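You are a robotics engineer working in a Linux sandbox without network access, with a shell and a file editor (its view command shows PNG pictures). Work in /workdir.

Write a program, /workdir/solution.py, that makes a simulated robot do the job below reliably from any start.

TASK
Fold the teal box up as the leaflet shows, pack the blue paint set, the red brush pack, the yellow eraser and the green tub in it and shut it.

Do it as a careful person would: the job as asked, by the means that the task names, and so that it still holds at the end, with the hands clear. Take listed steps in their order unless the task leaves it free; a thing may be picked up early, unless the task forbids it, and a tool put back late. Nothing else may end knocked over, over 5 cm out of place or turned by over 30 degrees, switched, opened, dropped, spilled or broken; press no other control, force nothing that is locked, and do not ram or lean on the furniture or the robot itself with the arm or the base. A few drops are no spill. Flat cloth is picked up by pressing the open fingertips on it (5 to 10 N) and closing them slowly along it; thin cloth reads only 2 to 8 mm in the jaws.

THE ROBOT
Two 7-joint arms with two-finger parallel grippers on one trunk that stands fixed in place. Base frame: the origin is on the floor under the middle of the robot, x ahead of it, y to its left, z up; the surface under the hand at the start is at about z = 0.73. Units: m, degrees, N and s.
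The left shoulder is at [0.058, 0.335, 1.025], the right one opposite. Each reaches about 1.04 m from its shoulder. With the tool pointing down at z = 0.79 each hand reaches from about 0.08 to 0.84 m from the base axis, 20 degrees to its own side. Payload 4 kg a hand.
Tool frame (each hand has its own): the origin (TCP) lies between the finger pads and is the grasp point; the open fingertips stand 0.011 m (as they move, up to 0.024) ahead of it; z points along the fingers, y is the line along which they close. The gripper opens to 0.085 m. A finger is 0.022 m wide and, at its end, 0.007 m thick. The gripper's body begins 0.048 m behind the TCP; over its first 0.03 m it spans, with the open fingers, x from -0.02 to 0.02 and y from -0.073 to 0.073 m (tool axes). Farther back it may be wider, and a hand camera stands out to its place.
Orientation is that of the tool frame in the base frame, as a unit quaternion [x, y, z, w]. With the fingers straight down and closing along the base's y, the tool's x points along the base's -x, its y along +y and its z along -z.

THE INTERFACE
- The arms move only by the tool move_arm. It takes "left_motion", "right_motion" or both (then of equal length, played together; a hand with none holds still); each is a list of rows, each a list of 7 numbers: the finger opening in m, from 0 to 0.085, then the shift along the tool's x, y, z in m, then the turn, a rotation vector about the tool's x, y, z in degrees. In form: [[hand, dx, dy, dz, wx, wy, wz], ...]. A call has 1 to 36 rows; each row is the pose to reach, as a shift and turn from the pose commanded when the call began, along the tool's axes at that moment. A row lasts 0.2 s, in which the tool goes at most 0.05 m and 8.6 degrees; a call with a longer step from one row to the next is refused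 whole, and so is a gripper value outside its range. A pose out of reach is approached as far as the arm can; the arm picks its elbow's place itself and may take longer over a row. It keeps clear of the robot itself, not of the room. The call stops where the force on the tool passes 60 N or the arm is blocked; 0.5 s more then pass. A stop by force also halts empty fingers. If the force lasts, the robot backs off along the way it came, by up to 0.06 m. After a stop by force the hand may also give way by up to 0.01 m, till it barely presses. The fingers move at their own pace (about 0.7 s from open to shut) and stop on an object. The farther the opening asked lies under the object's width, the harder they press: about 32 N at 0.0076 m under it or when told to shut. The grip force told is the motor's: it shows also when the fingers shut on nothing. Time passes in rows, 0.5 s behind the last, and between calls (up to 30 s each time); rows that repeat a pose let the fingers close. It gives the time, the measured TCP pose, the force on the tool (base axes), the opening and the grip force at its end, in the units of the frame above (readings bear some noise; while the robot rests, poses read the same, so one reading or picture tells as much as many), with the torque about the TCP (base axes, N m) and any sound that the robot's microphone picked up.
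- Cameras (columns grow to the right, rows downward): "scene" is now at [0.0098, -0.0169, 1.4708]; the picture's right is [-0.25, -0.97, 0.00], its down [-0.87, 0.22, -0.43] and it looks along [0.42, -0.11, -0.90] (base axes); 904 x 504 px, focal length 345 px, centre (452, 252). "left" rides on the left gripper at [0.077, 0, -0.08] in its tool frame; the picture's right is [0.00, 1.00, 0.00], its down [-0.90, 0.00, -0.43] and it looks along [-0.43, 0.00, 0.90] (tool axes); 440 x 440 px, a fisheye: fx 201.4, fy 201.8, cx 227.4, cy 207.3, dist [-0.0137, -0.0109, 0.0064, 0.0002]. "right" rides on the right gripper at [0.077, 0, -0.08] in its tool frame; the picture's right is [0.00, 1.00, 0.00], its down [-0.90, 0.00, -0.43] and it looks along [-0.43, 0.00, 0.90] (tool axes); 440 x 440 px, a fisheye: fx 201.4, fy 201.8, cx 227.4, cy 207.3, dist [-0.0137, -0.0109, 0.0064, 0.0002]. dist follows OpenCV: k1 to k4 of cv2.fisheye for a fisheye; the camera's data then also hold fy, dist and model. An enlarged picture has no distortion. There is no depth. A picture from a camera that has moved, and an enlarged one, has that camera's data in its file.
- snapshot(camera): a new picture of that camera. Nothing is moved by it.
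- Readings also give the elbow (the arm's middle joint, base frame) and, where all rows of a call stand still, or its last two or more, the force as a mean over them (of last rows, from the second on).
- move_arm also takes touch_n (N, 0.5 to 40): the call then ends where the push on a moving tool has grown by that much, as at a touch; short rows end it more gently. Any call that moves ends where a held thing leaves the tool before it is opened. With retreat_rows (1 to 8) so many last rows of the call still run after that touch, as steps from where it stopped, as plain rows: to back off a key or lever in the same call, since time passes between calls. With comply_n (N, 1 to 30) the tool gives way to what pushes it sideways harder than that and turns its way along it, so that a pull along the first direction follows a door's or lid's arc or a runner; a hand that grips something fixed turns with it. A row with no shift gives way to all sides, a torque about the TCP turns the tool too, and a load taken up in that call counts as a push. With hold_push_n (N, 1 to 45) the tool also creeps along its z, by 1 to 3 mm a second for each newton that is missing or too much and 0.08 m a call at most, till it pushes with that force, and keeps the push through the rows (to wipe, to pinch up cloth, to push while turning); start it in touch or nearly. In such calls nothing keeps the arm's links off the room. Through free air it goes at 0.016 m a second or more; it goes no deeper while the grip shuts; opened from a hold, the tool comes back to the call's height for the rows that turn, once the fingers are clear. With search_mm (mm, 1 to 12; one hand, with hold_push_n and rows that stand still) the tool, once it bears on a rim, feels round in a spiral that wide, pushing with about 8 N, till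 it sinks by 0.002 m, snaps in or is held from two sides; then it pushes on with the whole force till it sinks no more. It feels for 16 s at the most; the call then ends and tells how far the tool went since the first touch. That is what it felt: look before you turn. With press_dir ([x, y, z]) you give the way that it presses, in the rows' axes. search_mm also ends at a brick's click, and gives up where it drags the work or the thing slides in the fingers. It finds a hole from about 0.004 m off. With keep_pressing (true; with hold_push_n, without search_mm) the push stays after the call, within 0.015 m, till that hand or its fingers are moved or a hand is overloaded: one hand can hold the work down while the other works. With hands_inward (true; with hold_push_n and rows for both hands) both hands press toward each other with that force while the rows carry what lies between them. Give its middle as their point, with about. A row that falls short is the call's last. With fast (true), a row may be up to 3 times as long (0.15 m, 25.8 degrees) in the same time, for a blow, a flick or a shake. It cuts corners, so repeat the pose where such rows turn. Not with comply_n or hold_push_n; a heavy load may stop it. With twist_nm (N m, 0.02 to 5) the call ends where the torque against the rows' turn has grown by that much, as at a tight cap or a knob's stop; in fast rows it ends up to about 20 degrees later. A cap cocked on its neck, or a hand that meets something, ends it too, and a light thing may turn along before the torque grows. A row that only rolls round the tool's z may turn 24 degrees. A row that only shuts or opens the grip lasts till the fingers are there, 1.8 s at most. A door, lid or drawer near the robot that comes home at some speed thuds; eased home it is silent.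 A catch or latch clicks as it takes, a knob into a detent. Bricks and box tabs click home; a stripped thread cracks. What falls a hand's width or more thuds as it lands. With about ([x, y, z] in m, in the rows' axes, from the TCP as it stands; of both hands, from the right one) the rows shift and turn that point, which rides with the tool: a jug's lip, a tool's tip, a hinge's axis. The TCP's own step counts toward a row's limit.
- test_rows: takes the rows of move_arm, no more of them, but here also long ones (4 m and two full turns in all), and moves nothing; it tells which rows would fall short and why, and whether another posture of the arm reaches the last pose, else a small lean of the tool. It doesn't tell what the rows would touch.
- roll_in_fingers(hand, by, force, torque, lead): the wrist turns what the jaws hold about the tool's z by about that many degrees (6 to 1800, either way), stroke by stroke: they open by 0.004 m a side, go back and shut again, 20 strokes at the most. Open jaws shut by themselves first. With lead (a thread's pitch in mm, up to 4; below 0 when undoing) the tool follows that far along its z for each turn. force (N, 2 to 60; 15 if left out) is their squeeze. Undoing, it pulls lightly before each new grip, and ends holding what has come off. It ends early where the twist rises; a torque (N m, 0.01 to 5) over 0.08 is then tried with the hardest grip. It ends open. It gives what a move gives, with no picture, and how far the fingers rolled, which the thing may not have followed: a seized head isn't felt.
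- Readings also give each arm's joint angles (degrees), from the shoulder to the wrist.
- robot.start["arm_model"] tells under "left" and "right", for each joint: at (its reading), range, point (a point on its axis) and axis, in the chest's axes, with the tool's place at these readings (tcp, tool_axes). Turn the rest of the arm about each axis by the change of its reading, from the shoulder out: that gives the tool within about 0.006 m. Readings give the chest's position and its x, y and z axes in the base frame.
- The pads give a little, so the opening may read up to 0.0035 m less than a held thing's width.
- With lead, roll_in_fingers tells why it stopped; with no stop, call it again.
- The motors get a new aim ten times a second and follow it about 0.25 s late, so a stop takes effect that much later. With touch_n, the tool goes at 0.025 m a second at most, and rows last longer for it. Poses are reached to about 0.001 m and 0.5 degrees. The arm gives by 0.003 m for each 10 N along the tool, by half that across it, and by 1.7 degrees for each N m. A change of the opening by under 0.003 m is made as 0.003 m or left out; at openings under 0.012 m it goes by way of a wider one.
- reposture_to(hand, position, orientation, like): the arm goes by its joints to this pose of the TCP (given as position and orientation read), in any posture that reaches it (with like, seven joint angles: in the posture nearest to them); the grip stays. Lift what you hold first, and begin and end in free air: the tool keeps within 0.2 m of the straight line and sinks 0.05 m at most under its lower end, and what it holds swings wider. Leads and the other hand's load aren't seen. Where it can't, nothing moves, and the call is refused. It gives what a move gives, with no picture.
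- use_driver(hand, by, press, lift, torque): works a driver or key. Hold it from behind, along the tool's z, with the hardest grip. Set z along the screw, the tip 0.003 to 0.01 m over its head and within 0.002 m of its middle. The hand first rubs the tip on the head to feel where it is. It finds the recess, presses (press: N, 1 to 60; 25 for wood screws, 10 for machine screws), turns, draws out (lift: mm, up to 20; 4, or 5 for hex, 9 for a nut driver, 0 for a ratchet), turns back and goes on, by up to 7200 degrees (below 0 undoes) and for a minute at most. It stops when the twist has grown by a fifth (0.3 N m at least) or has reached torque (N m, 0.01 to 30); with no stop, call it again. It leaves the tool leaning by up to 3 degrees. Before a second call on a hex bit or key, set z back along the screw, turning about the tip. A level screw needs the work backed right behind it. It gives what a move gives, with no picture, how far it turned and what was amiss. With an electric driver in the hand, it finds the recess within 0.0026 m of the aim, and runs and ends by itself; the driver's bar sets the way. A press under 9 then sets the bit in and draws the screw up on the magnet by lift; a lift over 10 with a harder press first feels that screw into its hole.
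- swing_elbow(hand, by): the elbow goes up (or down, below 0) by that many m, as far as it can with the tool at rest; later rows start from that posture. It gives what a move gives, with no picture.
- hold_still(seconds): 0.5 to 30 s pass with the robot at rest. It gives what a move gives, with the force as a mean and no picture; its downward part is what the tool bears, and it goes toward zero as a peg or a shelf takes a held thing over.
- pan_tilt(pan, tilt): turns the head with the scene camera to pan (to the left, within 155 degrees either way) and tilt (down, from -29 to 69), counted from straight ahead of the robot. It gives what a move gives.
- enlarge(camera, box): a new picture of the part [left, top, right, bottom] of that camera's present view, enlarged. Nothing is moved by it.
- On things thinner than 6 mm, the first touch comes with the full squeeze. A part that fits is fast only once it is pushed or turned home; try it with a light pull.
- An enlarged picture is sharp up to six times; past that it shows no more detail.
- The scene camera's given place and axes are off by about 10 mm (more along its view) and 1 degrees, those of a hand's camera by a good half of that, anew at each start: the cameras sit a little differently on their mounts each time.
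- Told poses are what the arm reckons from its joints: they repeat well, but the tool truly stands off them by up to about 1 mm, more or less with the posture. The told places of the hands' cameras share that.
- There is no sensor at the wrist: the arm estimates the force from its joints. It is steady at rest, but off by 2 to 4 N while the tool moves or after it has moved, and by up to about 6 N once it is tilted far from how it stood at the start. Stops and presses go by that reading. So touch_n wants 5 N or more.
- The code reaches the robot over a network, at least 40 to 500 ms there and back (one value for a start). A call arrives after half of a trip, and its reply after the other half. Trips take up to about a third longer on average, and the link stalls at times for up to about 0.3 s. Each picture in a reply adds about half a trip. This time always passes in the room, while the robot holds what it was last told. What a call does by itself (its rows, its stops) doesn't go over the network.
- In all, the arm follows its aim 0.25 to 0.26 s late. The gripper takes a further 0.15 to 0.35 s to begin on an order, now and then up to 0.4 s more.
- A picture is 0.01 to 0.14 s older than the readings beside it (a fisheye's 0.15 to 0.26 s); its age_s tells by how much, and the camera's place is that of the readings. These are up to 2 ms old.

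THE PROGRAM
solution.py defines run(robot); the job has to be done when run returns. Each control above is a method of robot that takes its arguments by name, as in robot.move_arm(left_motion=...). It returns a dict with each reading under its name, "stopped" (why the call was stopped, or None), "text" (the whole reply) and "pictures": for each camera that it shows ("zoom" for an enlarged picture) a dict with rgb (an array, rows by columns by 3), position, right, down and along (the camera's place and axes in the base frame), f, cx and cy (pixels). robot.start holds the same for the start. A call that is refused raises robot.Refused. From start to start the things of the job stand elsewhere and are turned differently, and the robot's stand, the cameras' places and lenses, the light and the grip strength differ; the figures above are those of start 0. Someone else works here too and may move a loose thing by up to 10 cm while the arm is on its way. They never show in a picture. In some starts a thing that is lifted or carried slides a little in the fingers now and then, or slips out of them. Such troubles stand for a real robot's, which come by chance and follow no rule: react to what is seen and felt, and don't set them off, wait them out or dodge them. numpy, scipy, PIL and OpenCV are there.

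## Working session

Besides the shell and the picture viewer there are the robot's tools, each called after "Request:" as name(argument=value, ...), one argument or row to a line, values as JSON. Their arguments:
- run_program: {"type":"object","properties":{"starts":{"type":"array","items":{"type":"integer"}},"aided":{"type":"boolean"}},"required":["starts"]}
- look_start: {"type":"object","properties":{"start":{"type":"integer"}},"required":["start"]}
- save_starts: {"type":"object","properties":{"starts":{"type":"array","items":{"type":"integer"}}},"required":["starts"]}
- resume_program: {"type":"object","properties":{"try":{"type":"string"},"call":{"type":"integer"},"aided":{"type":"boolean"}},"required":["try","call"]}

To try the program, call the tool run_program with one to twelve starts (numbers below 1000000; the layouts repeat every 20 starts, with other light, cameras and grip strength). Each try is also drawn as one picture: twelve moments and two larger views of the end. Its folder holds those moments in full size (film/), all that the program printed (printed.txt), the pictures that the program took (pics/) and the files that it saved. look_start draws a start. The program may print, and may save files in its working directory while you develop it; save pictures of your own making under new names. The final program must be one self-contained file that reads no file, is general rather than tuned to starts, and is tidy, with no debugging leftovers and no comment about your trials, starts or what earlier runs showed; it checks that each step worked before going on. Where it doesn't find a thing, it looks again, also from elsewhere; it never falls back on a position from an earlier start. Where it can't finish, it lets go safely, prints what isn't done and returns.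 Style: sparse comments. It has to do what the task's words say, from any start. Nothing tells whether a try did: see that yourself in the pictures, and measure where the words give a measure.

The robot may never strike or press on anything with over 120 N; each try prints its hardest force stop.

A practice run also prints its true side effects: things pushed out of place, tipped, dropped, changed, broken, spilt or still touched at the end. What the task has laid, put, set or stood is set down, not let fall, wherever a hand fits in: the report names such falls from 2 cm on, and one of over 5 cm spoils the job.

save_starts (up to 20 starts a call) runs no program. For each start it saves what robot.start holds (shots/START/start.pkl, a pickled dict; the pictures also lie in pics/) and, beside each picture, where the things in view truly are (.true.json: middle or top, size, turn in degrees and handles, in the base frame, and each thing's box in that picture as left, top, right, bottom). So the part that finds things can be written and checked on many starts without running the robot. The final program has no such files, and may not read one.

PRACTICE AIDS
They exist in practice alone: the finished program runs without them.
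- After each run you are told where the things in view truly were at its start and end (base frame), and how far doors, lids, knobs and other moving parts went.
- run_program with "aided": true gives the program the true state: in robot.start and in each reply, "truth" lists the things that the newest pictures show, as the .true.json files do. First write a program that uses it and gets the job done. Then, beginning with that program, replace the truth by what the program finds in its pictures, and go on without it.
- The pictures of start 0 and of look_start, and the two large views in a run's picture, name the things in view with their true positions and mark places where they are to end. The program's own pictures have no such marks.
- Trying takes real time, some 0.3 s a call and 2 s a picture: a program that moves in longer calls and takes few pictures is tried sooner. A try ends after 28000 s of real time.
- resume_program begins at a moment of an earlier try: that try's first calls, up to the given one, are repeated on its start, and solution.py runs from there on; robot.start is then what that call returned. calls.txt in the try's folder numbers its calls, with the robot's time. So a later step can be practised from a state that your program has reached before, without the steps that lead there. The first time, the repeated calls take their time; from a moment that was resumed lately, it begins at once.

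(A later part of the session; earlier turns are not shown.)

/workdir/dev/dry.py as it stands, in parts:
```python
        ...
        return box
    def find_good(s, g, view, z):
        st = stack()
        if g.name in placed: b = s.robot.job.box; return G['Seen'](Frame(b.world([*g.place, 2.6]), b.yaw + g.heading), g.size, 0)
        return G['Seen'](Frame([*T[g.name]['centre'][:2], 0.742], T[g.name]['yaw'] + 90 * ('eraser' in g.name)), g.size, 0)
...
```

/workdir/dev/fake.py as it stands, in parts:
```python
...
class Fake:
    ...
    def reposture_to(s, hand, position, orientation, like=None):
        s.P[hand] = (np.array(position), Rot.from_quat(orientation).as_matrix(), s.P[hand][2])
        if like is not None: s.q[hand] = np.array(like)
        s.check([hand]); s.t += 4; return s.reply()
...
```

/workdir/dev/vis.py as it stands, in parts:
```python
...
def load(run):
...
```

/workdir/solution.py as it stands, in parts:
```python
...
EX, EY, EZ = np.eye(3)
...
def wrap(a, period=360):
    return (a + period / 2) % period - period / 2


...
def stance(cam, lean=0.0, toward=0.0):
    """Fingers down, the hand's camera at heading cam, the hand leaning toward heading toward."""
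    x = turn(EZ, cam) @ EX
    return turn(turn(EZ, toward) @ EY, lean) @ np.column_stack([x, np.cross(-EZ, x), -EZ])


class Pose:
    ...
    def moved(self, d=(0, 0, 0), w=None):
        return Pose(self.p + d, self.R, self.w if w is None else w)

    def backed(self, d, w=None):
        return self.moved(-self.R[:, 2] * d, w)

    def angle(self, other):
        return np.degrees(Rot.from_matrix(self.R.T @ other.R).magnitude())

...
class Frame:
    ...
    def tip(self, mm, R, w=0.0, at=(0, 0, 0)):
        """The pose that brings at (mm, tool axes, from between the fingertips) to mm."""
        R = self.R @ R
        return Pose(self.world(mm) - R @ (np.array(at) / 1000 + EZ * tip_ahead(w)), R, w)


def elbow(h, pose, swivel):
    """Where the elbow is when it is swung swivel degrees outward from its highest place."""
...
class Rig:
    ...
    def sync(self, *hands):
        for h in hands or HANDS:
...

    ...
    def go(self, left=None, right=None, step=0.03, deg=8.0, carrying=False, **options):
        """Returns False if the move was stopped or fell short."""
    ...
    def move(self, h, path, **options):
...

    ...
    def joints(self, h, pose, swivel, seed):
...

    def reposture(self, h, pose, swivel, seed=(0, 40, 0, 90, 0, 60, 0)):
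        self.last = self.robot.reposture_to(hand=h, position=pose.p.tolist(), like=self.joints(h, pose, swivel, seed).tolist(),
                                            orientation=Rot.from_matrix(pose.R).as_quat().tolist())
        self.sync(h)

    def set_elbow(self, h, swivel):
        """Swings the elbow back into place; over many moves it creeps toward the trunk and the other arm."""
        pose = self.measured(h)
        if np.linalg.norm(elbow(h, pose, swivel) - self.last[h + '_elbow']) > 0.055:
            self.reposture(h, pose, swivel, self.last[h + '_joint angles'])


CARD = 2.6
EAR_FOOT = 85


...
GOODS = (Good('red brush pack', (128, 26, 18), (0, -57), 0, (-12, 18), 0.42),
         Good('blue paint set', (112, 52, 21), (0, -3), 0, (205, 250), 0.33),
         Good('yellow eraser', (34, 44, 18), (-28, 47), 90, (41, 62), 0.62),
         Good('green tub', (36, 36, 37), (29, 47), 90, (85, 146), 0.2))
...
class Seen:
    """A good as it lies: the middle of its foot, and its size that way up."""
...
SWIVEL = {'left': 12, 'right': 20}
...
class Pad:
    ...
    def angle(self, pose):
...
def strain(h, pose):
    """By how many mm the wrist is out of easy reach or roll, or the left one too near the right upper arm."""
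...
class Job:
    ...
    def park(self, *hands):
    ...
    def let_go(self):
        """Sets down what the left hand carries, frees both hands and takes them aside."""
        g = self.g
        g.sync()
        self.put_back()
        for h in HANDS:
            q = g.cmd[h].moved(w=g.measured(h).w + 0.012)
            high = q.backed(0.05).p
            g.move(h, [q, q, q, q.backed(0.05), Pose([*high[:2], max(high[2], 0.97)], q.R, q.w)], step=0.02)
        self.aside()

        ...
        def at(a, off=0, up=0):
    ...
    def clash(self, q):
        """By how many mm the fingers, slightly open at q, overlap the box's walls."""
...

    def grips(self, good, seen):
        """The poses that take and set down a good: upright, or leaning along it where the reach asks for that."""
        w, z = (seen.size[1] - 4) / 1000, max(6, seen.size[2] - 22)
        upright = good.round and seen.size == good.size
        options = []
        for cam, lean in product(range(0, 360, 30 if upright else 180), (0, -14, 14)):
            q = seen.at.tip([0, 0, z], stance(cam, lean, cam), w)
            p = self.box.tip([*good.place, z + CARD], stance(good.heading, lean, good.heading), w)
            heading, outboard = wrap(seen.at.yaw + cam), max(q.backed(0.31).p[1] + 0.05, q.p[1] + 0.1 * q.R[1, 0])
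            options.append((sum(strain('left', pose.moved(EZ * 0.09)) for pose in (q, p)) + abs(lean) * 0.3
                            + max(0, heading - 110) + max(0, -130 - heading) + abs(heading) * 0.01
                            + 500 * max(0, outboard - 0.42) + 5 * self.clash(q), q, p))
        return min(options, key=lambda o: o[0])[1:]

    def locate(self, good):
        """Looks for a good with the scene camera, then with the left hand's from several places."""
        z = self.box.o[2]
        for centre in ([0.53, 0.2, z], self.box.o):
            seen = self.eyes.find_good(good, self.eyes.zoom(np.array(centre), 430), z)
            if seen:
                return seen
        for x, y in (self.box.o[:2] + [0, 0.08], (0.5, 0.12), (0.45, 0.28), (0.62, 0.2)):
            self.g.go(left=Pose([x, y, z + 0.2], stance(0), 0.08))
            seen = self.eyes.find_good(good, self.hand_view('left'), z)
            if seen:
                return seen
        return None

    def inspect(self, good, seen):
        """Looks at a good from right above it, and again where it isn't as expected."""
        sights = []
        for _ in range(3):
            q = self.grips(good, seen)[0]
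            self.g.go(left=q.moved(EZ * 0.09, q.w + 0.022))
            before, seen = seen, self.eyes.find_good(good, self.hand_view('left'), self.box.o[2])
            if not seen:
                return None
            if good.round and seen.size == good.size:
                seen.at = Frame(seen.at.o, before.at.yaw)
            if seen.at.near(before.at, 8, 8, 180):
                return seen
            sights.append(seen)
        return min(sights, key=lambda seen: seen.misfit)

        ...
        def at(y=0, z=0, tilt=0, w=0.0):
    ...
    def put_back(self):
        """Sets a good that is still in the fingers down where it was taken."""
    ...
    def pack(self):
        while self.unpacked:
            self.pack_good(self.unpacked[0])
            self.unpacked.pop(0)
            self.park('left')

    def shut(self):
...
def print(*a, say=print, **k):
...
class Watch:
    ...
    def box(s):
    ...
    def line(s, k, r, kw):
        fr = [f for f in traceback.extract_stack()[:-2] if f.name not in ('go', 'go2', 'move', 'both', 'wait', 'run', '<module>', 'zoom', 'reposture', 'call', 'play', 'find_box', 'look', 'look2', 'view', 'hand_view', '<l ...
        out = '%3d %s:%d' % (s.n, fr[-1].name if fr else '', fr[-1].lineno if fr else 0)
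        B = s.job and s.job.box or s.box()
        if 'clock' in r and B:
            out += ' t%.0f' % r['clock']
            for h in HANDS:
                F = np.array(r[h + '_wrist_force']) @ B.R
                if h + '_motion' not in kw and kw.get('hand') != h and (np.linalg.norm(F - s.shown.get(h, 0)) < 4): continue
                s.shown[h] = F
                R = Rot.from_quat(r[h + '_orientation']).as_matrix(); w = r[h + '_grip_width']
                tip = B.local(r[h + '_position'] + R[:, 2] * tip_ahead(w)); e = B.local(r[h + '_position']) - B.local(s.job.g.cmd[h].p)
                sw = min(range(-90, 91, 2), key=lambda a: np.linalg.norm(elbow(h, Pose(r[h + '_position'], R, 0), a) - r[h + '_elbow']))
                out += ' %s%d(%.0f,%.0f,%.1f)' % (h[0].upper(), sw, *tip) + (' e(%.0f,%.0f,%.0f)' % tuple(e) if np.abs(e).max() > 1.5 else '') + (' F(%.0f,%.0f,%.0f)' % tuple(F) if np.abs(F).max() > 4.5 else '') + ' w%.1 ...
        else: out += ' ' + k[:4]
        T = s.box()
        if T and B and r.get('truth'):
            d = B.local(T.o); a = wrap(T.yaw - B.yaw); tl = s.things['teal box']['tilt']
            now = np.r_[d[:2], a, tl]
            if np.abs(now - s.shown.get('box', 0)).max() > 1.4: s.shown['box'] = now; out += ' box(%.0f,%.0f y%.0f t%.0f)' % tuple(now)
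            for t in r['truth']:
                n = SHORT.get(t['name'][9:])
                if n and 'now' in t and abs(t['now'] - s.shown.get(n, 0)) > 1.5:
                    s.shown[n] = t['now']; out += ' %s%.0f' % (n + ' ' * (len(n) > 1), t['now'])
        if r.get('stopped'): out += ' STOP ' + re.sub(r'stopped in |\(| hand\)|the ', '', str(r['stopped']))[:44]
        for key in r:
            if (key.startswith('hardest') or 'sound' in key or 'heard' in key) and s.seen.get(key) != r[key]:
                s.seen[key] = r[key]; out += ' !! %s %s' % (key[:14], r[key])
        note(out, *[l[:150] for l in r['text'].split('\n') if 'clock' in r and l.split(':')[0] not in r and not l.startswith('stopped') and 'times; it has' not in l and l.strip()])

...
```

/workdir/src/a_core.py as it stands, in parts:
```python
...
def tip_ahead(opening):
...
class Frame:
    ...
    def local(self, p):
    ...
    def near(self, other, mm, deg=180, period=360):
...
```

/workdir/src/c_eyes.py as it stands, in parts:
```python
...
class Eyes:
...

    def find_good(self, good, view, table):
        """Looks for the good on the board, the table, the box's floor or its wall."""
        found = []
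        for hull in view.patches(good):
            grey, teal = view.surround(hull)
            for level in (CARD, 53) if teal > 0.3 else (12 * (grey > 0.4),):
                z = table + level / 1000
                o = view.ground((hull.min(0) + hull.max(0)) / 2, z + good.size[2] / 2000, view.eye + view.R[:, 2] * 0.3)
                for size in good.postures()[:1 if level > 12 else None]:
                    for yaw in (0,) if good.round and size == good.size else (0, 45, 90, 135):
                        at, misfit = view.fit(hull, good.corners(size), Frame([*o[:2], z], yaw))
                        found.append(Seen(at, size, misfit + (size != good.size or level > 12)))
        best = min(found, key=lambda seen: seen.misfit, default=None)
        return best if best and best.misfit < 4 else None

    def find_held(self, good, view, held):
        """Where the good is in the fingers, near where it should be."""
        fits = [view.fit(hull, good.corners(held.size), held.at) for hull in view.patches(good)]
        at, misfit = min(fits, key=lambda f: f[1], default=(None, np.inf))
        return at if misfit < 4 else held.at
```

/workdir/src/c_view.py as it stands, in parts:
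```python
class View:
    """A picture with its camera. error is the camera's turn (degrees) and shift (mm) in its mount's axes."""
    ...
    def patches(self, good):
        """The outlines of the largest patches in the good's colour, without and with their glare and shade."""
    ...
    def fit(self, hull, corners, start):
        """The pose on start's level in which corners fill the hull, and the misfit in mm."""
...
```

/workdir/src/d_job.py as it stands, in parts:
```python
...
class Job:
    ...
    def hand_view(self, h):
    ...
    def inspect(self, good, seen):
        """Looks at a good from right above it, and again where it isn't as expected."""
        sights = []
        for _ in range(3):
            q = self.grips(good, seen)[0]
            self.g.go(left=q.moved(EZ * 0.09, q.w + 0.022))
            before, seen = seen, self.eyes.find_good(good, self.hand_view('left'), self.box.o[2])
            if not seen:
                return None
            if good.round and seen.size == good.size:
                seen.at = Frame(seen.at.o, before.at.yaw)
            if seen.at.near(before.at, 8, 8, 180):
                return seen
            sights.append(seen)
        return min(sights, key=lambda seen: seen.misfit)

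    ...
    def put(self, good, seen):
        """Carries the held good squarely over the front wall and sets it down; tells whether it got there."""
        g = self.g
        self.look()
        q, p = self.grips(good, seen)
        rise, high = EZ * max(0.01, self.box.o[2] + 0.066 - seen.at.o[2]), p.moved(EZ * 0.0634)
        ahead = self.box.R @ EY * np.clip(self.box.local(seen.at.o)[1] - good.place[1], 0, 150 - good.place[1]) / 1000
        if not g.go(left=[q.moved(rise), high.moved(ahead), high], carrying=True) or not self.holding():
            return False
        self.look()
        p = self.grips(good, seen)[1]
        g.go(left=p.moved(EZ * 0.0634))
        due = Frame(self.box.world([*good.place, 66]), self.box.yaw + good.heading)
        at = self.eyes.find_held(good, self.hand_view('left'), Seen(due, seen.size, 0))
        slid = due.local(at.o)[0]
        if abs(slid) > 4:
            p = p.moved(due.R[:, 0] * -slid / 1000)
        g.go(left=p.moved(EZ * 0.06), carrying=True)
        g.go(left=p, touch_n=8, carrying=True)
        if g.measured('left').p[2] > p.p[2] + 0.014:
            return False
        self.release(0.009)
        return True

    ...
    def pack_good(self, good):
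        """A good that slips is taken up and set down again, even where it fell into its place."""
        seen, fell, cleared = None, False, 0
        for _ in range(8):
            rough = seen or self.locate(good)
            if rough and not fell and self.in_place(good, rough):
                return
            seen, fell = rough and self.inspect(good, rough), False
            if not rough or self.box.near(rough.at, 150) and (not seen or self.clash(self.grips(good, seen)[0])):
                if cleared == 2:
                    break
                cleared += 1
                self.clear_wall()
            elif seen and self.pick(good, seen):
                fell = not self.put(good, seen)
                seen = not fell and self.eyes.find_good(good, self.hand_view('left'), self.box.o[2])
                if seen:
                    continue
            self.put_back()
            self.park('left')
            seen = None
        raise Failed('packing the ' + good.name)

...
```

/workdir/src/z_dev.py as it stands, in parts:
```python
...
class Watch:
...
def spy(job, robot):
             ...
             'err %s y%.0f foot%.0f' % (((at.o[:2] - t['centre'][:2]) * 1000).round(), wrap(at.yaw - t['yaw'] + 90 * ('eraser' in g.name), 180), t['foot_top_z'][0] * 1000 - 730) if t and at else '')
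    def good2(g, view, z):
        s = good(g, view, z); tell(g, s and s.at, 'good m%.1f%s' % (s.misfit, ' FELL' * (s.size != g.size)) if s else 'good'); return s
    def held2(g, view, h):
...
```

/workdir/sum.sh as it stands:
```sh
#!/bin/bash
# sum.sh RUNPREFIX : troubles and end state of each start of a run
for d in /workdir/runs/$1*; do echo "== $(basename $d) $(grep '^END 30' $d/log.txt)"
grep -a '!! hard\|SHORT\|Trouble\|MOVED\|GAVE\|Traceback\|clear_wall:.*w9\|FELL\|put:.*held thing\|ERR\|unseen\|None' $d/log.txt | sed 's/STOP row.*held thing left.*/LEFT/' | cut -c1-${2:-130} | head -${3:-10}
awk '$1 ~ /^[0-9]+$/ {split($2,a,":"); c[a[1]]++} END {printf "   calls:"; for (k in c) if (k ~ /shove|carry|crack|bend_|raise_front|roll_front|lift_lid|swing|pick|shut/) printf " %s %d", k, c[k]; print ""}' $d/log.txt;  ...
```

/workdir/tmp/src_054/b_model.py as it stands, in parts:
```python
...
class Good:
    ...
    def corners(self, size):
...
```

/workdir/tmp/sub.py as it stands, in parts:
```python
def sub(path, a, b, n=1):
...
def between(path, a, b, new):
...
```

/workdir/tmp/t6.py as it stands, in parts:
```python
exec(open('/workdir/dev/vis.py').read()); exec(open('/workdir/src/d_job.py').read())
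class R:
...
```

View /workdir/runs/059_start23/film.png

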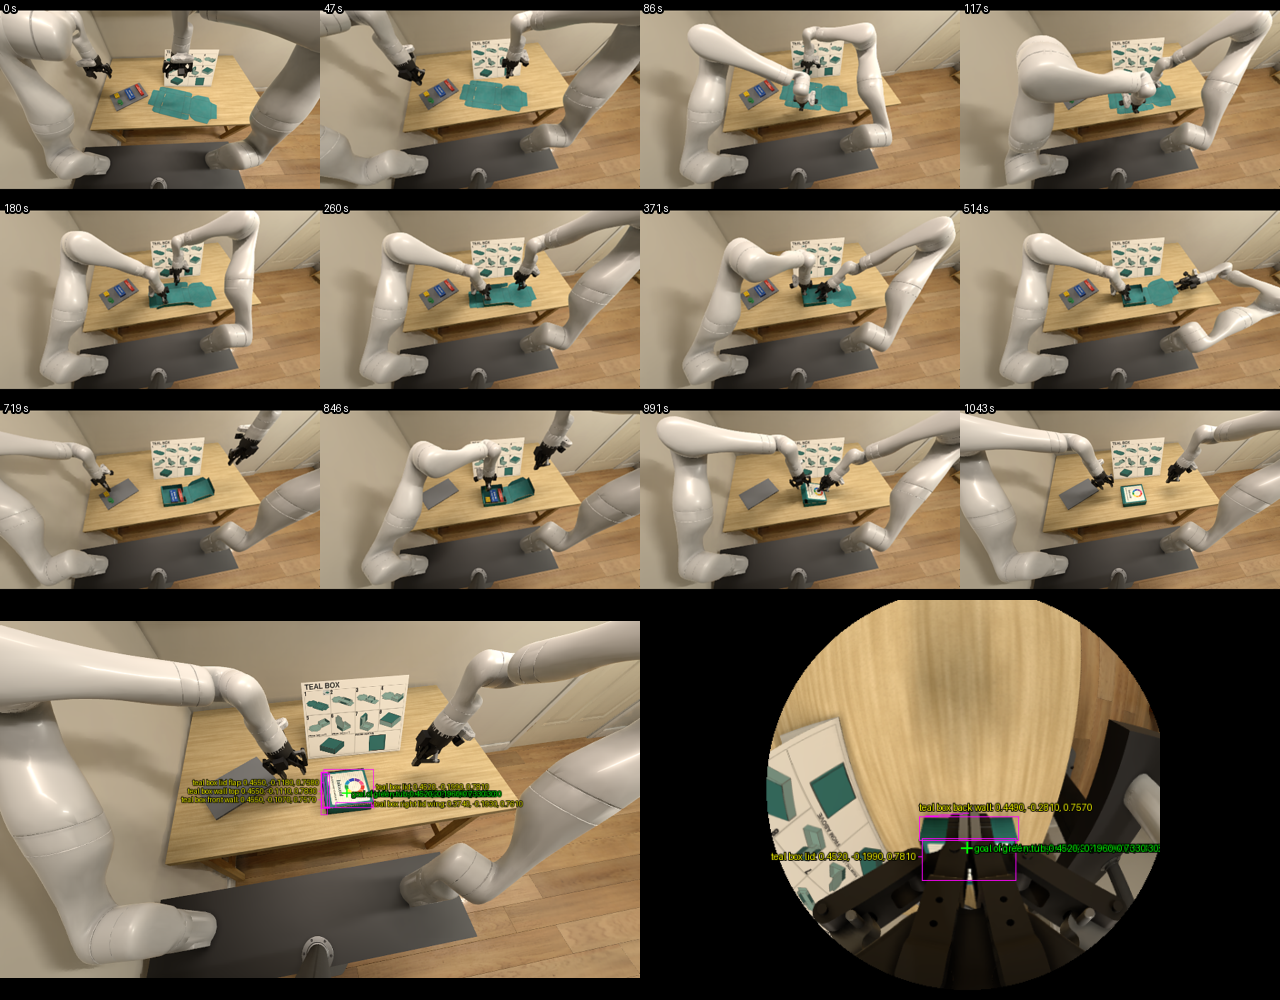

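```bash
cd /workdir && cat > tmp/e1.py <<'EOF'
exec(open('/workdir/tmp/sub.py').read())
between('A', "    def reposture(self, h, pose, swivel", "    def set_elbow", '''    def reposture(self, h, pose, swivel, seed=(0, 40, 0, 90, 0, 60, 0)):
        like, quaternion = self.joints(h, pose, swivel, seed).tolist(), Rot.from_matrix(pose.R).as_quat().tolist()
        try:
            self.last = self.robot.reposture_to(hand=h, position=pose.p.tolist(), orientation=quaternion, like=like)
        except self.robot.Refused as trouble:
            print('Trouble:', trouble)
        self.sync(h)

    def swing(self, h, pose, swivel):
        """Goes a long way by the joints, so that the elbow stays off the room's wall and the wrist off its stops."""
        if np.linalg.norm(pose.p - self.cmd[h].p) > 0.06 or pose.angle(self.cmd[h]) > 30:
            self.reposture(h, pose, swivel)
        return self.move(h, pose)

''')
between('J', "    def grips(self, good, seen):", "    def locate(self, good):", '''    def grips(self, good, seen):
        """The poses that take and set down a good: upright, or leaning along it where the reach asks for that."""
        w, z = (seen.size[1] - 4) / 1000, max(6, seen.size[2] - 22)
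        upright = good.round and seen.size == good.size
        options = []
        for cam, due, lean in product(range(0, 360, 30 if upright else 180), {good.heading, -good.heading}, (0, -14, 14)):
            q = seen.at.tip([0, 0, z], stance(cam, lean, cam), w)
            p = self.box.tip([*good.place, z + CARD], stance(due, lean, due), w)
            heading, outboard = wrap(seen.at.yaw + cam), max(q.backed(0.31).p[1] + 0.05, q.p[1] + 0.1 * q.R[1, 0])
            roll = abs(heading - due - self.box.yaw)
            options.append((sum(strain('left', pose.moved(EZ * 0.09)) for pose in (q, p)) + abs(lean) * 0.3
                            + 3 * max(0, abs(heading) - 125, roll - 125) + 0.02 * roll + 2 * (due < 0)
                            + 500 * max(0, outboard - 0.42) + 5 * self.clash(q), q, p))
        return min(options, key=lambda o: o[0])[1:]

    def stand_by(self):
        c = self.g.cmd['left']
        self.g.go(left=[c.moved(EZ * max(0, self.box.o[2] + 0.11 - c.p[2])), self.box.tip([0, 170, 110], stance(0), c.w)])
        self.g.sync('left')
        self.g.set_elbow('left', SWIVEL['left'])

''')
sub('J', "            self.g.go(left=Pose([x, y, z + 0.2], stance(0), 0.08))\n", "            self.g.swing('left', Pose([x, y, z + 0.2], stance(0), 0.08), 3)\n")
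sub('J', "            self.g.go(left=q.moved(EZ * 0.09, q.w + 0.022))\n", "            self.g.swing('left', q.moved(EZ * 0.09, q.w + 0.022), 3 if q.p[1] > 0.1 else SWIVEL['left'])\n")
sub('J', """            self.put_back()
            self.park('left')
""", """            self.put_back()
            self.stand_by()
""")
sub('J', """            self.unpacked.pop(0)
            self.park('left')
""", """            self.unpacked.pop(0)
            self.stand_by()
""")
sub('Z', "if 'clock' in r and l.split", "if 'clock' in r and l.split") if 0 else None
sub('Z', "+ (' e(%.0f,%.0f,%.0f)' % tuple(e) if", "+ (' ELBOW%.2f' % r['left_elbow'][1] if h == 'left' and r['left_elbow'][1] > 0.385 else '') + (' J7=%.0f' % r[h + '_joint angles'][6] if abs(r[h + '_joint angles'][6]) > 160 else '') + (' e(%.0f,%.0f,%.0f)' % tuple(e) if")
EOF
python3 tmp/e1.py && sed -i "s/ERR\\\\|/ERR\\\\|ELBOW\\\\|J7=\\\\|/" sum.sh && python3 src/mk.py eyes && cat > tmp/t18.py <<'EOF'
import sys, json, glob, runpy, numpy as np, pickle
G=runpy.run_path('/workdir/solution.py'); globals().update(G)
class R: 
    start=pickle.load(open('/workdir/shots/0/start.pkl','rb'))
j=Job(R)
for n in range(20):
    T={t['name']:t for t in pickle.load(open('/workdir/shots/%d/start.pkl'%n,'rb')).get('truth',[])}
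    for f in glob.glob('/workdir/shots/%d/pics/*.true.json'%n):
        d=json.load(open(f)); d=d if isinstance(d,list) else [v for v in d.values() if isinstance(v,list)][0]
        for t in d: T[t['name']]=t
    j.box=Frame([0.46,-0.2,0.73],-3); out='%2d'%n
    for g in GOODS:
        if g.name not in T: out+=' | -'; continue
        t=T[g.name]; s=Seen(Frame([*t['centre'][:2],0.742],t['yaw']+90*('eraser' in g.name)),g.size,0); q,p=j.grips(g,s)
        hd=lambda q: np.degrees(np.arctan2(q.R[1,0],q.R[0,0])); h=q.moved(EZ*0.09); J=j.g.joints('left',h,3,(0,40,0,90,0,60,0))
        out+=' | %.2f,%.2f h%4.0f>%3.0f l%3.0f s%2.0f,%2.0f J7%5.0f e%.2f'%(*q.p[:2],hd(q),hd(p),np.degrees(np.arcsin(-q.R[2,0])),strain('left',h),strain('left',p.moved(EZ*.06)),J[6],elbow('left',h,3)[1])
    print(out)
EOF
python3 tmp/t18.py; grep -n "put:\|good\|held" runs/059_start25/log.txt | sed -n '/eraser/p' | head; python3 -c "
import pickle
for i in pickle.load(open('runs/059_start25/index.pkl','rb')):
    if 274<i['n']<296: print(i['n'],i['name'],end='; ')"
```

```text
1519 lines
 0 | 0.67,0.31 h -10> -3 l-14 s 0, 0 J7    9 e0.34 | 0.66,0.22 h -10> -3 l -0 s 0, 0 J7   -2 e0.28 | 0.61,0.13 h  80> 87 l -0 s 0, 0 J7 -101 e0.24 | 0.69,0.11 h  80> 87 l -0 s 0, 0 J7  -99 e0.22
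 1 | 0.37,0.28 h  36> -3 l-14 s 0, 0 J7  -86 e0.31 | 0.42,0.21 h  36> -3 l -0 s 0, 0 J7  -57 e0.29 | 0.44,0.11 h -54>-93 l -0 s 0, 0 J7   22 e0.24 | 0.51,0.16 h  96> 87 l -0 s 0, 0 J7 -119 e0.26
 2 | 0.62,0.18 h  72> -3 l-14 s 0, 0 J7 -103 e0.22 | 0.54,0.21 h  72> -3 l -0 s 0, 0 J7  -88 e0.28 | 0.46,0.28 h -18> 87 l -0 s 0, 0 J7    8 e0.32 | 0.44,0.20 h  72> 87 l -0 s 0, 0 J7  -94 e0.29
 3 | 0.61,0.14 h  30> -3 l-14 s 0, 0 J7  -67 e0.23 | 0.57,0.22 h  30> -3 l -0 s 0, 0 J7  -44 e0.29 | 0.56,0.33 h 120> 87 l -0 s 0, 0 J7 -122 e0.34 | 0.48,0.29 h  90> 87 l -0 s 0, 0 J7  -99 e0.33
 4 | 0.47,0.33 h -42> -3 l-14 s 0, 0 J7   63 e0.37 | 0.42,0.26 h -42> -3 l -0 s 0, 0 J7   27 e0.32 | 0.32,0.21 h  48> 87 l -0 s 0, 0 J7  -76 e0.30 | 0.39,0.16 h  78> 87 l -0 s 0, 0 J7 -109 e0.27
 5 | 0.58,0.22 h  40> -3 l-14 s 0, 0 J7  -73 e0.27 | 0.53,0.29 h  40> -3 l -0 s 0, 0 J7  -47 e0.33 | 0.50,0.39 h -50>-93 l 14 s 0, 0 J7   41 e0.35 | 0.43,0.34 h  40> 87 l -0 s 0, 0 J7  -42 e0.35
 6 | 0.46,0.08 h  30> -3 l-14 s 0, 0 J7  -87 e0.20 | 0.42,0.16 h  30> -3 l -0 s 0, 0 J7  -58 e0.27 | 0.41,0.27 h 120> 87 l -0 s 0, 0 J7 -134 e0.32 | 0.34,0.22 h  90> 87 l -0 s 0, 0 J7 -115 e0.31
 7 | 0.59,0.15 h  17> -3 l-14 s 0, 0 J7  -53 e0.24 | 0.56,0.23 h  17> -3 l -0 s 0, 0 J7  -30 e0.30 | 0.58,0.34 h -73>-93 l -0 s 0, 0 J7   72 e0.35 | 0.50,0.32 h  77> 87 l -0 s 0, 0 J7  -82 e0.34
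 8 | 0.29,0.26 h  95> -3 l-14 s 0, 0 J7 -143 e0.29 | 0.38,0.27 h -85> -3 l -0 s 0, 0 J7   72 e0.32 | 0.48,0.24 h   5> 87 l -0 s 0, 0 J7  -20 e0.30 | 0.47,0.32 h  65> 87 l -0 s 0, 0 J7  -69 e0.34
 9 | 0.44,0.20 h  68> -3 l-14 s 0, 0 J7 -114 e0.25 | 0.53,0.17 h  68> -3 l -0 s 0, 0 J7  -89 e0.26 | 0.60,0.09 h -22> 87 l -0 s 0, 0 J7   -3 e0.22 | 0.63,0.17 h  98> 87 l -0 s 0, 0 J7 -115 e0.26
10 | 0.48,0.17 h -38> -3 l-14 s 0, 0 J7   26 e0.29 | 0.54,0.24 h -38> -3 l -0 s 0, 0 J7   25 e0.30 | 0.63,0.29 h  52> 87 l -0 s 0, 0 J7  -58 e0.32 | 0.56,0.34 h  52> 87 l -0 s 0, 0 J7  -53 e0.35
11 | 0.56,0.20 h  77> -3 l-14 s 0, 0 J7 -111 e0.24 | 0.64,0.19 h  77> -3 l -0 s 0, 0 J7  -92 e0.27 | 0.72,0.13 h -13> 87 l-14 s 0, 0 J7   -6 e0.24 | 0.74,0.21 h 107> 87 l 14 s 0, 0 J7 -108 e0.31
12 | 0.46,0.31 h   3> -3 l-14 s 0, 0 J7  -17 e0.34 | 0.47,0.22 h   3> -3 l -0 s 0, 0 J7  -20 e0.30 | 0.43,0.12 h  93> 87 l -0 s 0, 0 J7 -124 e0.25 | 0.52,0.13 h  93> 87 l -0 s 0, 0 J7 -119 e0.24
13 | 0.53,0.08 h  -0> -3 l-14 s 0, 0 J7  -45 e0.22 | 0.53,0.17 h  -0> -3 l -0 s 0, 0 J7  -21 e0.26 | 0.58,0.26 h  90> 87 l -0 s 0, 0 J7  -99 e0.31 | 0.49,0.26 h  90> 87 l -0 s 0, 0 J7 -101 e0.32
14 | 0.74,0.22 h -76> -3 l-14 s 0, 0 J7   76 e0.32 | 0.66,0.19 h -76> -3 l -0 s 0, 0 J7   62 e0.27 | 0.55,0.21 h  14> 87 l -0 s 0, 0 J7  -30 e0.28 | 0.57,0.13 h  74> 87 l -0 s 0, 0 J7  -97 e0.24
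15 | 0.37,0.17 h -36> -3 l-14 s 0, 0 J7   14 e0.30 | 0.43,0.24 h -36> -3 l -0 s 0, 0 J7   19 e0.31 | 0.52,0.29 h  54> 87 l -0 s 0, 0 J7  -61 e0.33 | 0.45,0.34 h  24> 87 l -0 s 0, 0 J7  -25 e0.35
16 | 0.54,0.15 h  71> -3 l-14 s 0, 0 J7 -110 e0.22 | 0.46,0.19 h  71> -3 l -0 s 0, 0 J7  -93 e0.28 | 0.39,0.26 h -19> 87 l -0 s 0, 0 J7    3 e0.32 | 0.36,0.18 h 101> 87 l -0 s 0, 0 J7 -131 e0.29
17 | 0.54,0.34 h -22> -3 l-14 s 0, 0 J7   34 e0.37 | 0.51,0.26 h -22> -3 l -0 s 0, 0 J7   10 e0.31 | 0.43,0.18 h  68> 87 l -0 s 0, 0 J7  -93 e0.28 | 0.51,0.15 h  98> 87 l -0 s 0, 0 J7 -122 e0.26
18 | 0.51,0.29 h  60> -3 l-14 s 0, 0 J7  -92 e0.30 | 0.58,0.26 h  60> -3 l -0 s 0, 0 J7  -70 e0.31 | 0.65,0.17 h -30> 87 l -0 s 0, 0 J7   14 e0.26 | 0.69,0.24 h  90> 87 l -0 s 0, 0 J7  -99 e0.30
19 | 0.66,0.31 h -56> -3 l-14 s 0, 0 J7   68 e0.37 | 0.59,0.26 h -56> -3 l -0 s 0, 0 J7   47 e0.31 | 0.49,0.24 h  34> 87 l -0 s 0, 0 J7  -49 e0.30 | 0.54,0.17 h  94> 87 l -0 s 0, 0 J7 -115 e0.26
307:    good m0.6 yellow eraser [127. 554.] z12 err [1. 1.] y-1 foot12
310:    good m0.5 yellow eraser [125. 553.] z12 err [-1.  0.] y1 foot12
318:    held yellow eraser [-28.  40.] z66 err [ 1. -7.] y-1 foot66
323:    good m3.2 yellow eraser [-28.  40.] z3 err [  2. -14.] y13 foot3
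326:    good m0.5 yellow eraser [-29.  55.] z3 err [-1.  1.] y-1 foot3
329:    good m0.5 yellow eraser [-29.  55.] z3 err [-1.  1.] y-2 foot3
337:    held yellow eraser [-26.  46.] z66 err [ 2. -3.] y0 foot66
342:    good m0.7 yellow eraser [-27.  44.] z3 err [ 1. -4.] y-1 foot3
275 zoom; 277 zoom; 279 left; 283 left; 285 left; 287 left; 290 zoom; 292 zoom; 294 left; 
```

```bash
cd /workdir && python3 tmp/t12.py 059_start25 279:2 283:2 285:2
```

```text
279 3.2326962613272605 (34, 44, 18)
283 3.2416428581089582 (34, 44, 18)
285 0.5201350760765682 (34, 44, 18)
```

View /workdir/tmp/a.png

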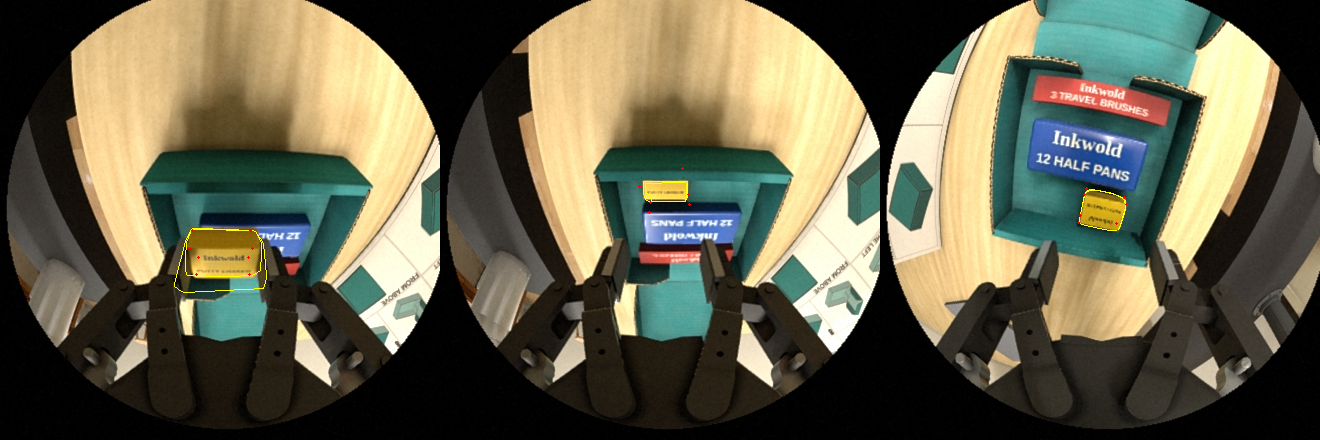

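```bash
cd /workdir && cat > tmp/t19.py <<'EOF'
exec(open('/workdir/dev/vis.py').read())
for d in sorted(glob.glob('/workdir/runs/05[459]_*')):
    r=d.split('/')[-1]
    if not os.path.exists(d+'/stage7.pkl'): continue
    I=load(r); k=pickle.load(open(d+'/stage7.pkl','rb')); out=r
    for i in I:
        if i['camera']!='left' or 'put' not in i['where']: continue
        v=View(i['pic'],np.array(k['error']['left']),i['mount']); p=np.array(i['last']['left_position'])
        g=min(GOODS,key=lambda g: np.linalg.norm(np.array(i['things'][g.name]['centre'])-p)); t=i['things'][g.name]
        x=i['mount'][:,0]; yaw=np.degrees(np.arctan2(x[1],x[0])); tip=p+i['mount'][:,2]*tip_ahead(i['last']['left_grip_width'])
        due=Frame([*tip[:2],0.73+0.066],yaw)
        fits=[v.fit(h,g.corners(g.size),due) for h in v.patches(g)]
        at,m=min(fits,key=lambda f:f[1]); out+=' | %s m%.1f est%4.0f true%4.0f'%(g.name[:3],m,due.local(at.o)[0],due.local(t['centre'])[0])
    print(out)
EOF
python3 -c "import os" && sed -i '1a import os' tmp/t19.py && python3 tmp/t19.py 2>&1 | tail -20
```

```text
054_start10 | red m0.3 est   1 true   0 | blu m0.6 est   1 true   0 | blu m0.6 est  -0 true  -1 | blu m0.6 est   1 true   1 | blu m0.6 est  -2 true  -3 | yel m2.0 est   5 true   1 | gre m2.5 est   4 true   1
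054_start4 | red m1.0 est   1 true   1 | blu m0.6 est   0 true   0 | yel m1.1 est   2 true  -1 | gre m1.7 est  -4 true  -2
054_start7 | red m0.5 est  -2 true  -1 | blu m0.5 est  -2 true  -0 | yel m1.2 est  -3 true  -1 | gre m2.3 est  -5 true  -0
055_start0 | red m0.3 est   0 true   1 | blu m0.5 est  -4 true   0 | yel m1.0 est   1 true   2 | gre m2.0 est  -3 true   2
055_start12 | red m0.4 est   1 true  -1 | blu m0.4 est  -1 true  -1 | yel m0.6 est  -2 true  -1 | gre m2.1 est   1 true  -0
055_start16 | red m0.6 est  -2 true  -3 | blu m0.5 est  -2 true  -0 | yel m0.5 est   3 true   0 | gre m0.9 est   4 true   1
055_start17 | red m0.7 est   1 true   0 | blu m0.7 est   1 true   0 | yel m1.2 est  -5 true  -2 | gre m1.3 est  -4 true  -1
055_start2 | red m0.3 est   1 true  -0 | blu m0.5 est  -0 true  -0 | yel m0.7 est   1 true  -0 | gre m2.5 est  -3 true  -1
059_start23 | red m0.6 est  -0 true  -1 | blu m0.5 est  -2 true  -1 | yel m0.6 est  -2 true   0 | gre m2.5 est-152 true  -1 | gre m2.5 est-146 true  -0 | gre m2.4 est-144 true  -0 | gre m2.5 est-141 true  -0 | gre m2.5 est-142 true  -0 | gre m2.7 est  -4 true  -1
059_start25 | red m0.4 est  -3 true  -1 | blu m0.6 est  -0 true   2 | yel m1.3 est  -7 true  -1 | yel m1.1 est  -2 true   2 | gre m1.1 est  -3 true   2
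059_start26 | red m0.9 est  -1 true   0 | blu m0.8 est  -1 true   1 | yel m0.6 est   1 true   3 | gre m1.5 est  -3 true   1
059_start28 | red m0.7 est   1 true   0 | blu m0.6 est  -2 true  -1 | yel m0.8 est  -2 true  -0 | gre m2.5 est  -8 true   3
059_start29 | red m0.6 est  -0 true   2 | blu m0.6 est   0 true   3 | yel m1.3 est   2 true   4 | gre m2.4 est  -6 true   4
059_start31 | red m0.8 est  -3 true  -0 | blu m0.6 est  -1 true   3 | yel m0.4 est  -0 true   2
```

```bash
cd /workdir && cat > tmp/e1.py <<'EOF'
exec(open('/workdir/tmp/sub.py').read())
between('E', "    def find_good(self, good, view, table):", "        found = []", '''    def find_good(self, good, view, table, expected=None):
        """Looks for the good on the board, the table, the box's floor or its wall."""
''')
sub('E', "                        found.append(Seen(at, size, misfit + (size != good.size or level > 12)))\n", """                        away = 0 if expected is None else np.linalg.norm((at.o - expected)[:2])
                        found.append(Seen(at, size, misfit + (size != good.size or level > 12) + 8 * away))
""")
sub('E', """        at, misfit = min(fits, key=lambda f: f[1], default=(None, np.inf))
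        return at if misfit < 4 else held.at""", """        return min([(held.at, 1.0)] + [f for f in fits if f[0].near(held.at, 45)], key=lambda f: f[1])[0]""")
sub('E', '"""Where the good is in the fingers, near where it should be."""', '"""Where the good is in the fingers: where it should be, unless it is clearly seen to have slid."""')
sub('J', "self.eyes.find_good(good, self.hand_view('left'), self.box.o[2])\n            if not seen:", "self.eyes.find_good(good, self.hand_view('left'), self.box.o[2], q.p)\n            if not seen:")
sub('J', "seen = not fell and self.eyes.find_good(good, self.hand_view('left'), self.box.o[2])", "seen = not fell and self.eyes.find_good(good, self.hand_view('left'), self.box.o[2], self.g.cmd['left'].p)")
sub('J', "+ 2 * (due < 0)", "+ 3 * (due > 0)")
sub('J', "if abs(slid) > 4:", "if abs(slid) > 5:")
sub('Z', """    def good2(g, view, z):
        s = good(g, view, z);""", """    def good2(g, view, z, *a):
        s = good(g, view, z, *a);""")
EOF
python3 tmp/e1.py && sed -i 's/def find_good(s, g, view, z):/def find_good(s, g, view, z, *a):/' dev/dry.py && sed -i 's/\\|unseen//' sum.sh && python3 src/mk.py eyes && python3 tmp/t18.py | cut -d'|' -f1,4,5 && python3 dev/dry.py 3 11 5 2>&1 | tail -5
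```

```text
1519 lines
 0 | 0.61,0.13 h-100>-93 l -0 s 0, 0 J7   79 e0.24 | 0.69,0.11 h-100>-93 l -0 s 0, 0 J7   81 e0.22
 1 | 0.44,0.11 h -54>-93 l -0 s 0, 0 J7   22 e0.24 | 0.51,0.16 h -84>-93 l -0 s 0, 0 J7   61 e0.26
 2 | 0.46,0.28 h -18>-93 l -0 s 0, 0 J7    8 e0.32 | 0.44,0.20 h-108>-93 l -0 s 0, 0 J7   86 e0.29
 3 | 0.56,0.33 h -60>-93 l -0 s 0, 0 J7   58 e0.34 | 0.48,0.29 h -90>-93 l -0 s 0, 0 J7   81 e0.33
 4 | 0.32,0.21 h  48> 87 l -0 s 0, 0 J7  -76 e0.30 | 0.39,0.16 h-102>-93 l -0 s 0, 0 J7   71 e0.27
 5 | 0.50,0.39 h -50>-93 l 14 s 0, 0 J7   41 e0.35 | 0.43,0.34 h -80>-93 l -0 s 0, 0 J7   78 e0.35
 6 | 0.41,0.27 h -60>-93 l -0 s 0, 0 J7   46 e0.32 | 0.34,0.22 h -90>-93 l -0 s 0, 0 J7   66 e0.31
 7 | 0.58,0.34 h -73>-93 l -0 s 0, 0 J7   72 e0.35 | 0.50,0.32 h-103>-93 l -0 s 0, 0 J7   98 e0.34
 8 | 0.48,0.24 h   5>-93 l -0 s 0, 0 J7  -20 e0.30 | 0.47,0.32 h -85>-93 l -0 s 0, 0 J7   81 e0.34
 9 | 0.60,0.09 h -22>-93 l -0 s 0, 0 J7   -3 e0.22 | 0.63,0.17 h -82>-93 l -0 s 0, 0 J7   65 e0.26
10 | 0.63,0.29 h  52> 87 l -0 s 0, 0 J7  -58 e0.32 | 0.56,0.34 h -98>-93 l -0 s 0, 0 J7   97 e0.35
11 | 0.72,0.13 h -13>-93 l-14 s 0, 0 J7   -6 e0.24 | 0.74,0.21 h -73>-93 l-14 s 0, 0 J7   72 e0.31
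12 | 0.43,0.12 h -87>-93 l -0 s 0, 0 J7   56 e0.25 | 0.52,0.13 h -87>-93 l -0 s 0, 0 J7   61 e0.24
13 | 0.58,0.26 h -90>-93 l -0 s 0, 0 J7   81 e0.31 | 0.49,0.26 h -90>-93 l -0 s 0, 0 J7   79 e0.32
14 | 0.55,0.21 h  14>-93 l -0 s 0, 0 J7  -30 e0.28 | 0.57,0.13 h-106>-93 l -0 s 0, 0 J7   83 e0.24
15 | 0.52,0.29 h-126>-93 l -0 s 0, 0 J7  119 e0.33 | 0.45,0.34 h -96>-93 l -0 s 0, 0 J7   95 e0.35
16 | 0.39,0.26 h -19>-93 l -0 s 0, 0 J7    3 e0.32 | 0.36,0.18 h -79>-93 l -0 s 0, 0 J7   49 e0.29
17 | 0.43,0.18 h-112>-93 l -0 s 0, 0 J7   87 e0.28 | 0.51,0.15 h -82>-93 l -0 s 0, 0 J7   58 e0.26
18 | 0.65,0.17 h -30>-93 l -0 s 0, 0 J7   14 e0.26 | 0.69,0.24 h -90>-93 l -0 s 0, 0 J7   81 e0.30
19 | 0.49,0.24 h  34> 87 l -0 s 0, 0 J7  -49 e0.30 | 0.54,0.17 h -86>-93 l -0 s 0, 0 J7   65 e0.26
dry 3 248 calls, 732 s
dry 11 246 calls, 723 s
call 0 reach right 0.002 q[-4.0, 14.0, -10.0, 92.0, 2.0, 74.0, 173.0] attempt:1342>survey:799>go2:1499>play2:1486>play:143
call 96 hands 14 mm attempt:1342>fold_ears:965>fold_ear_pair:952>crease:876><lambda>:952>bend_ear:944>go2:1499>play2:1486>play:143
dry 5 247 calls, 730 s
```

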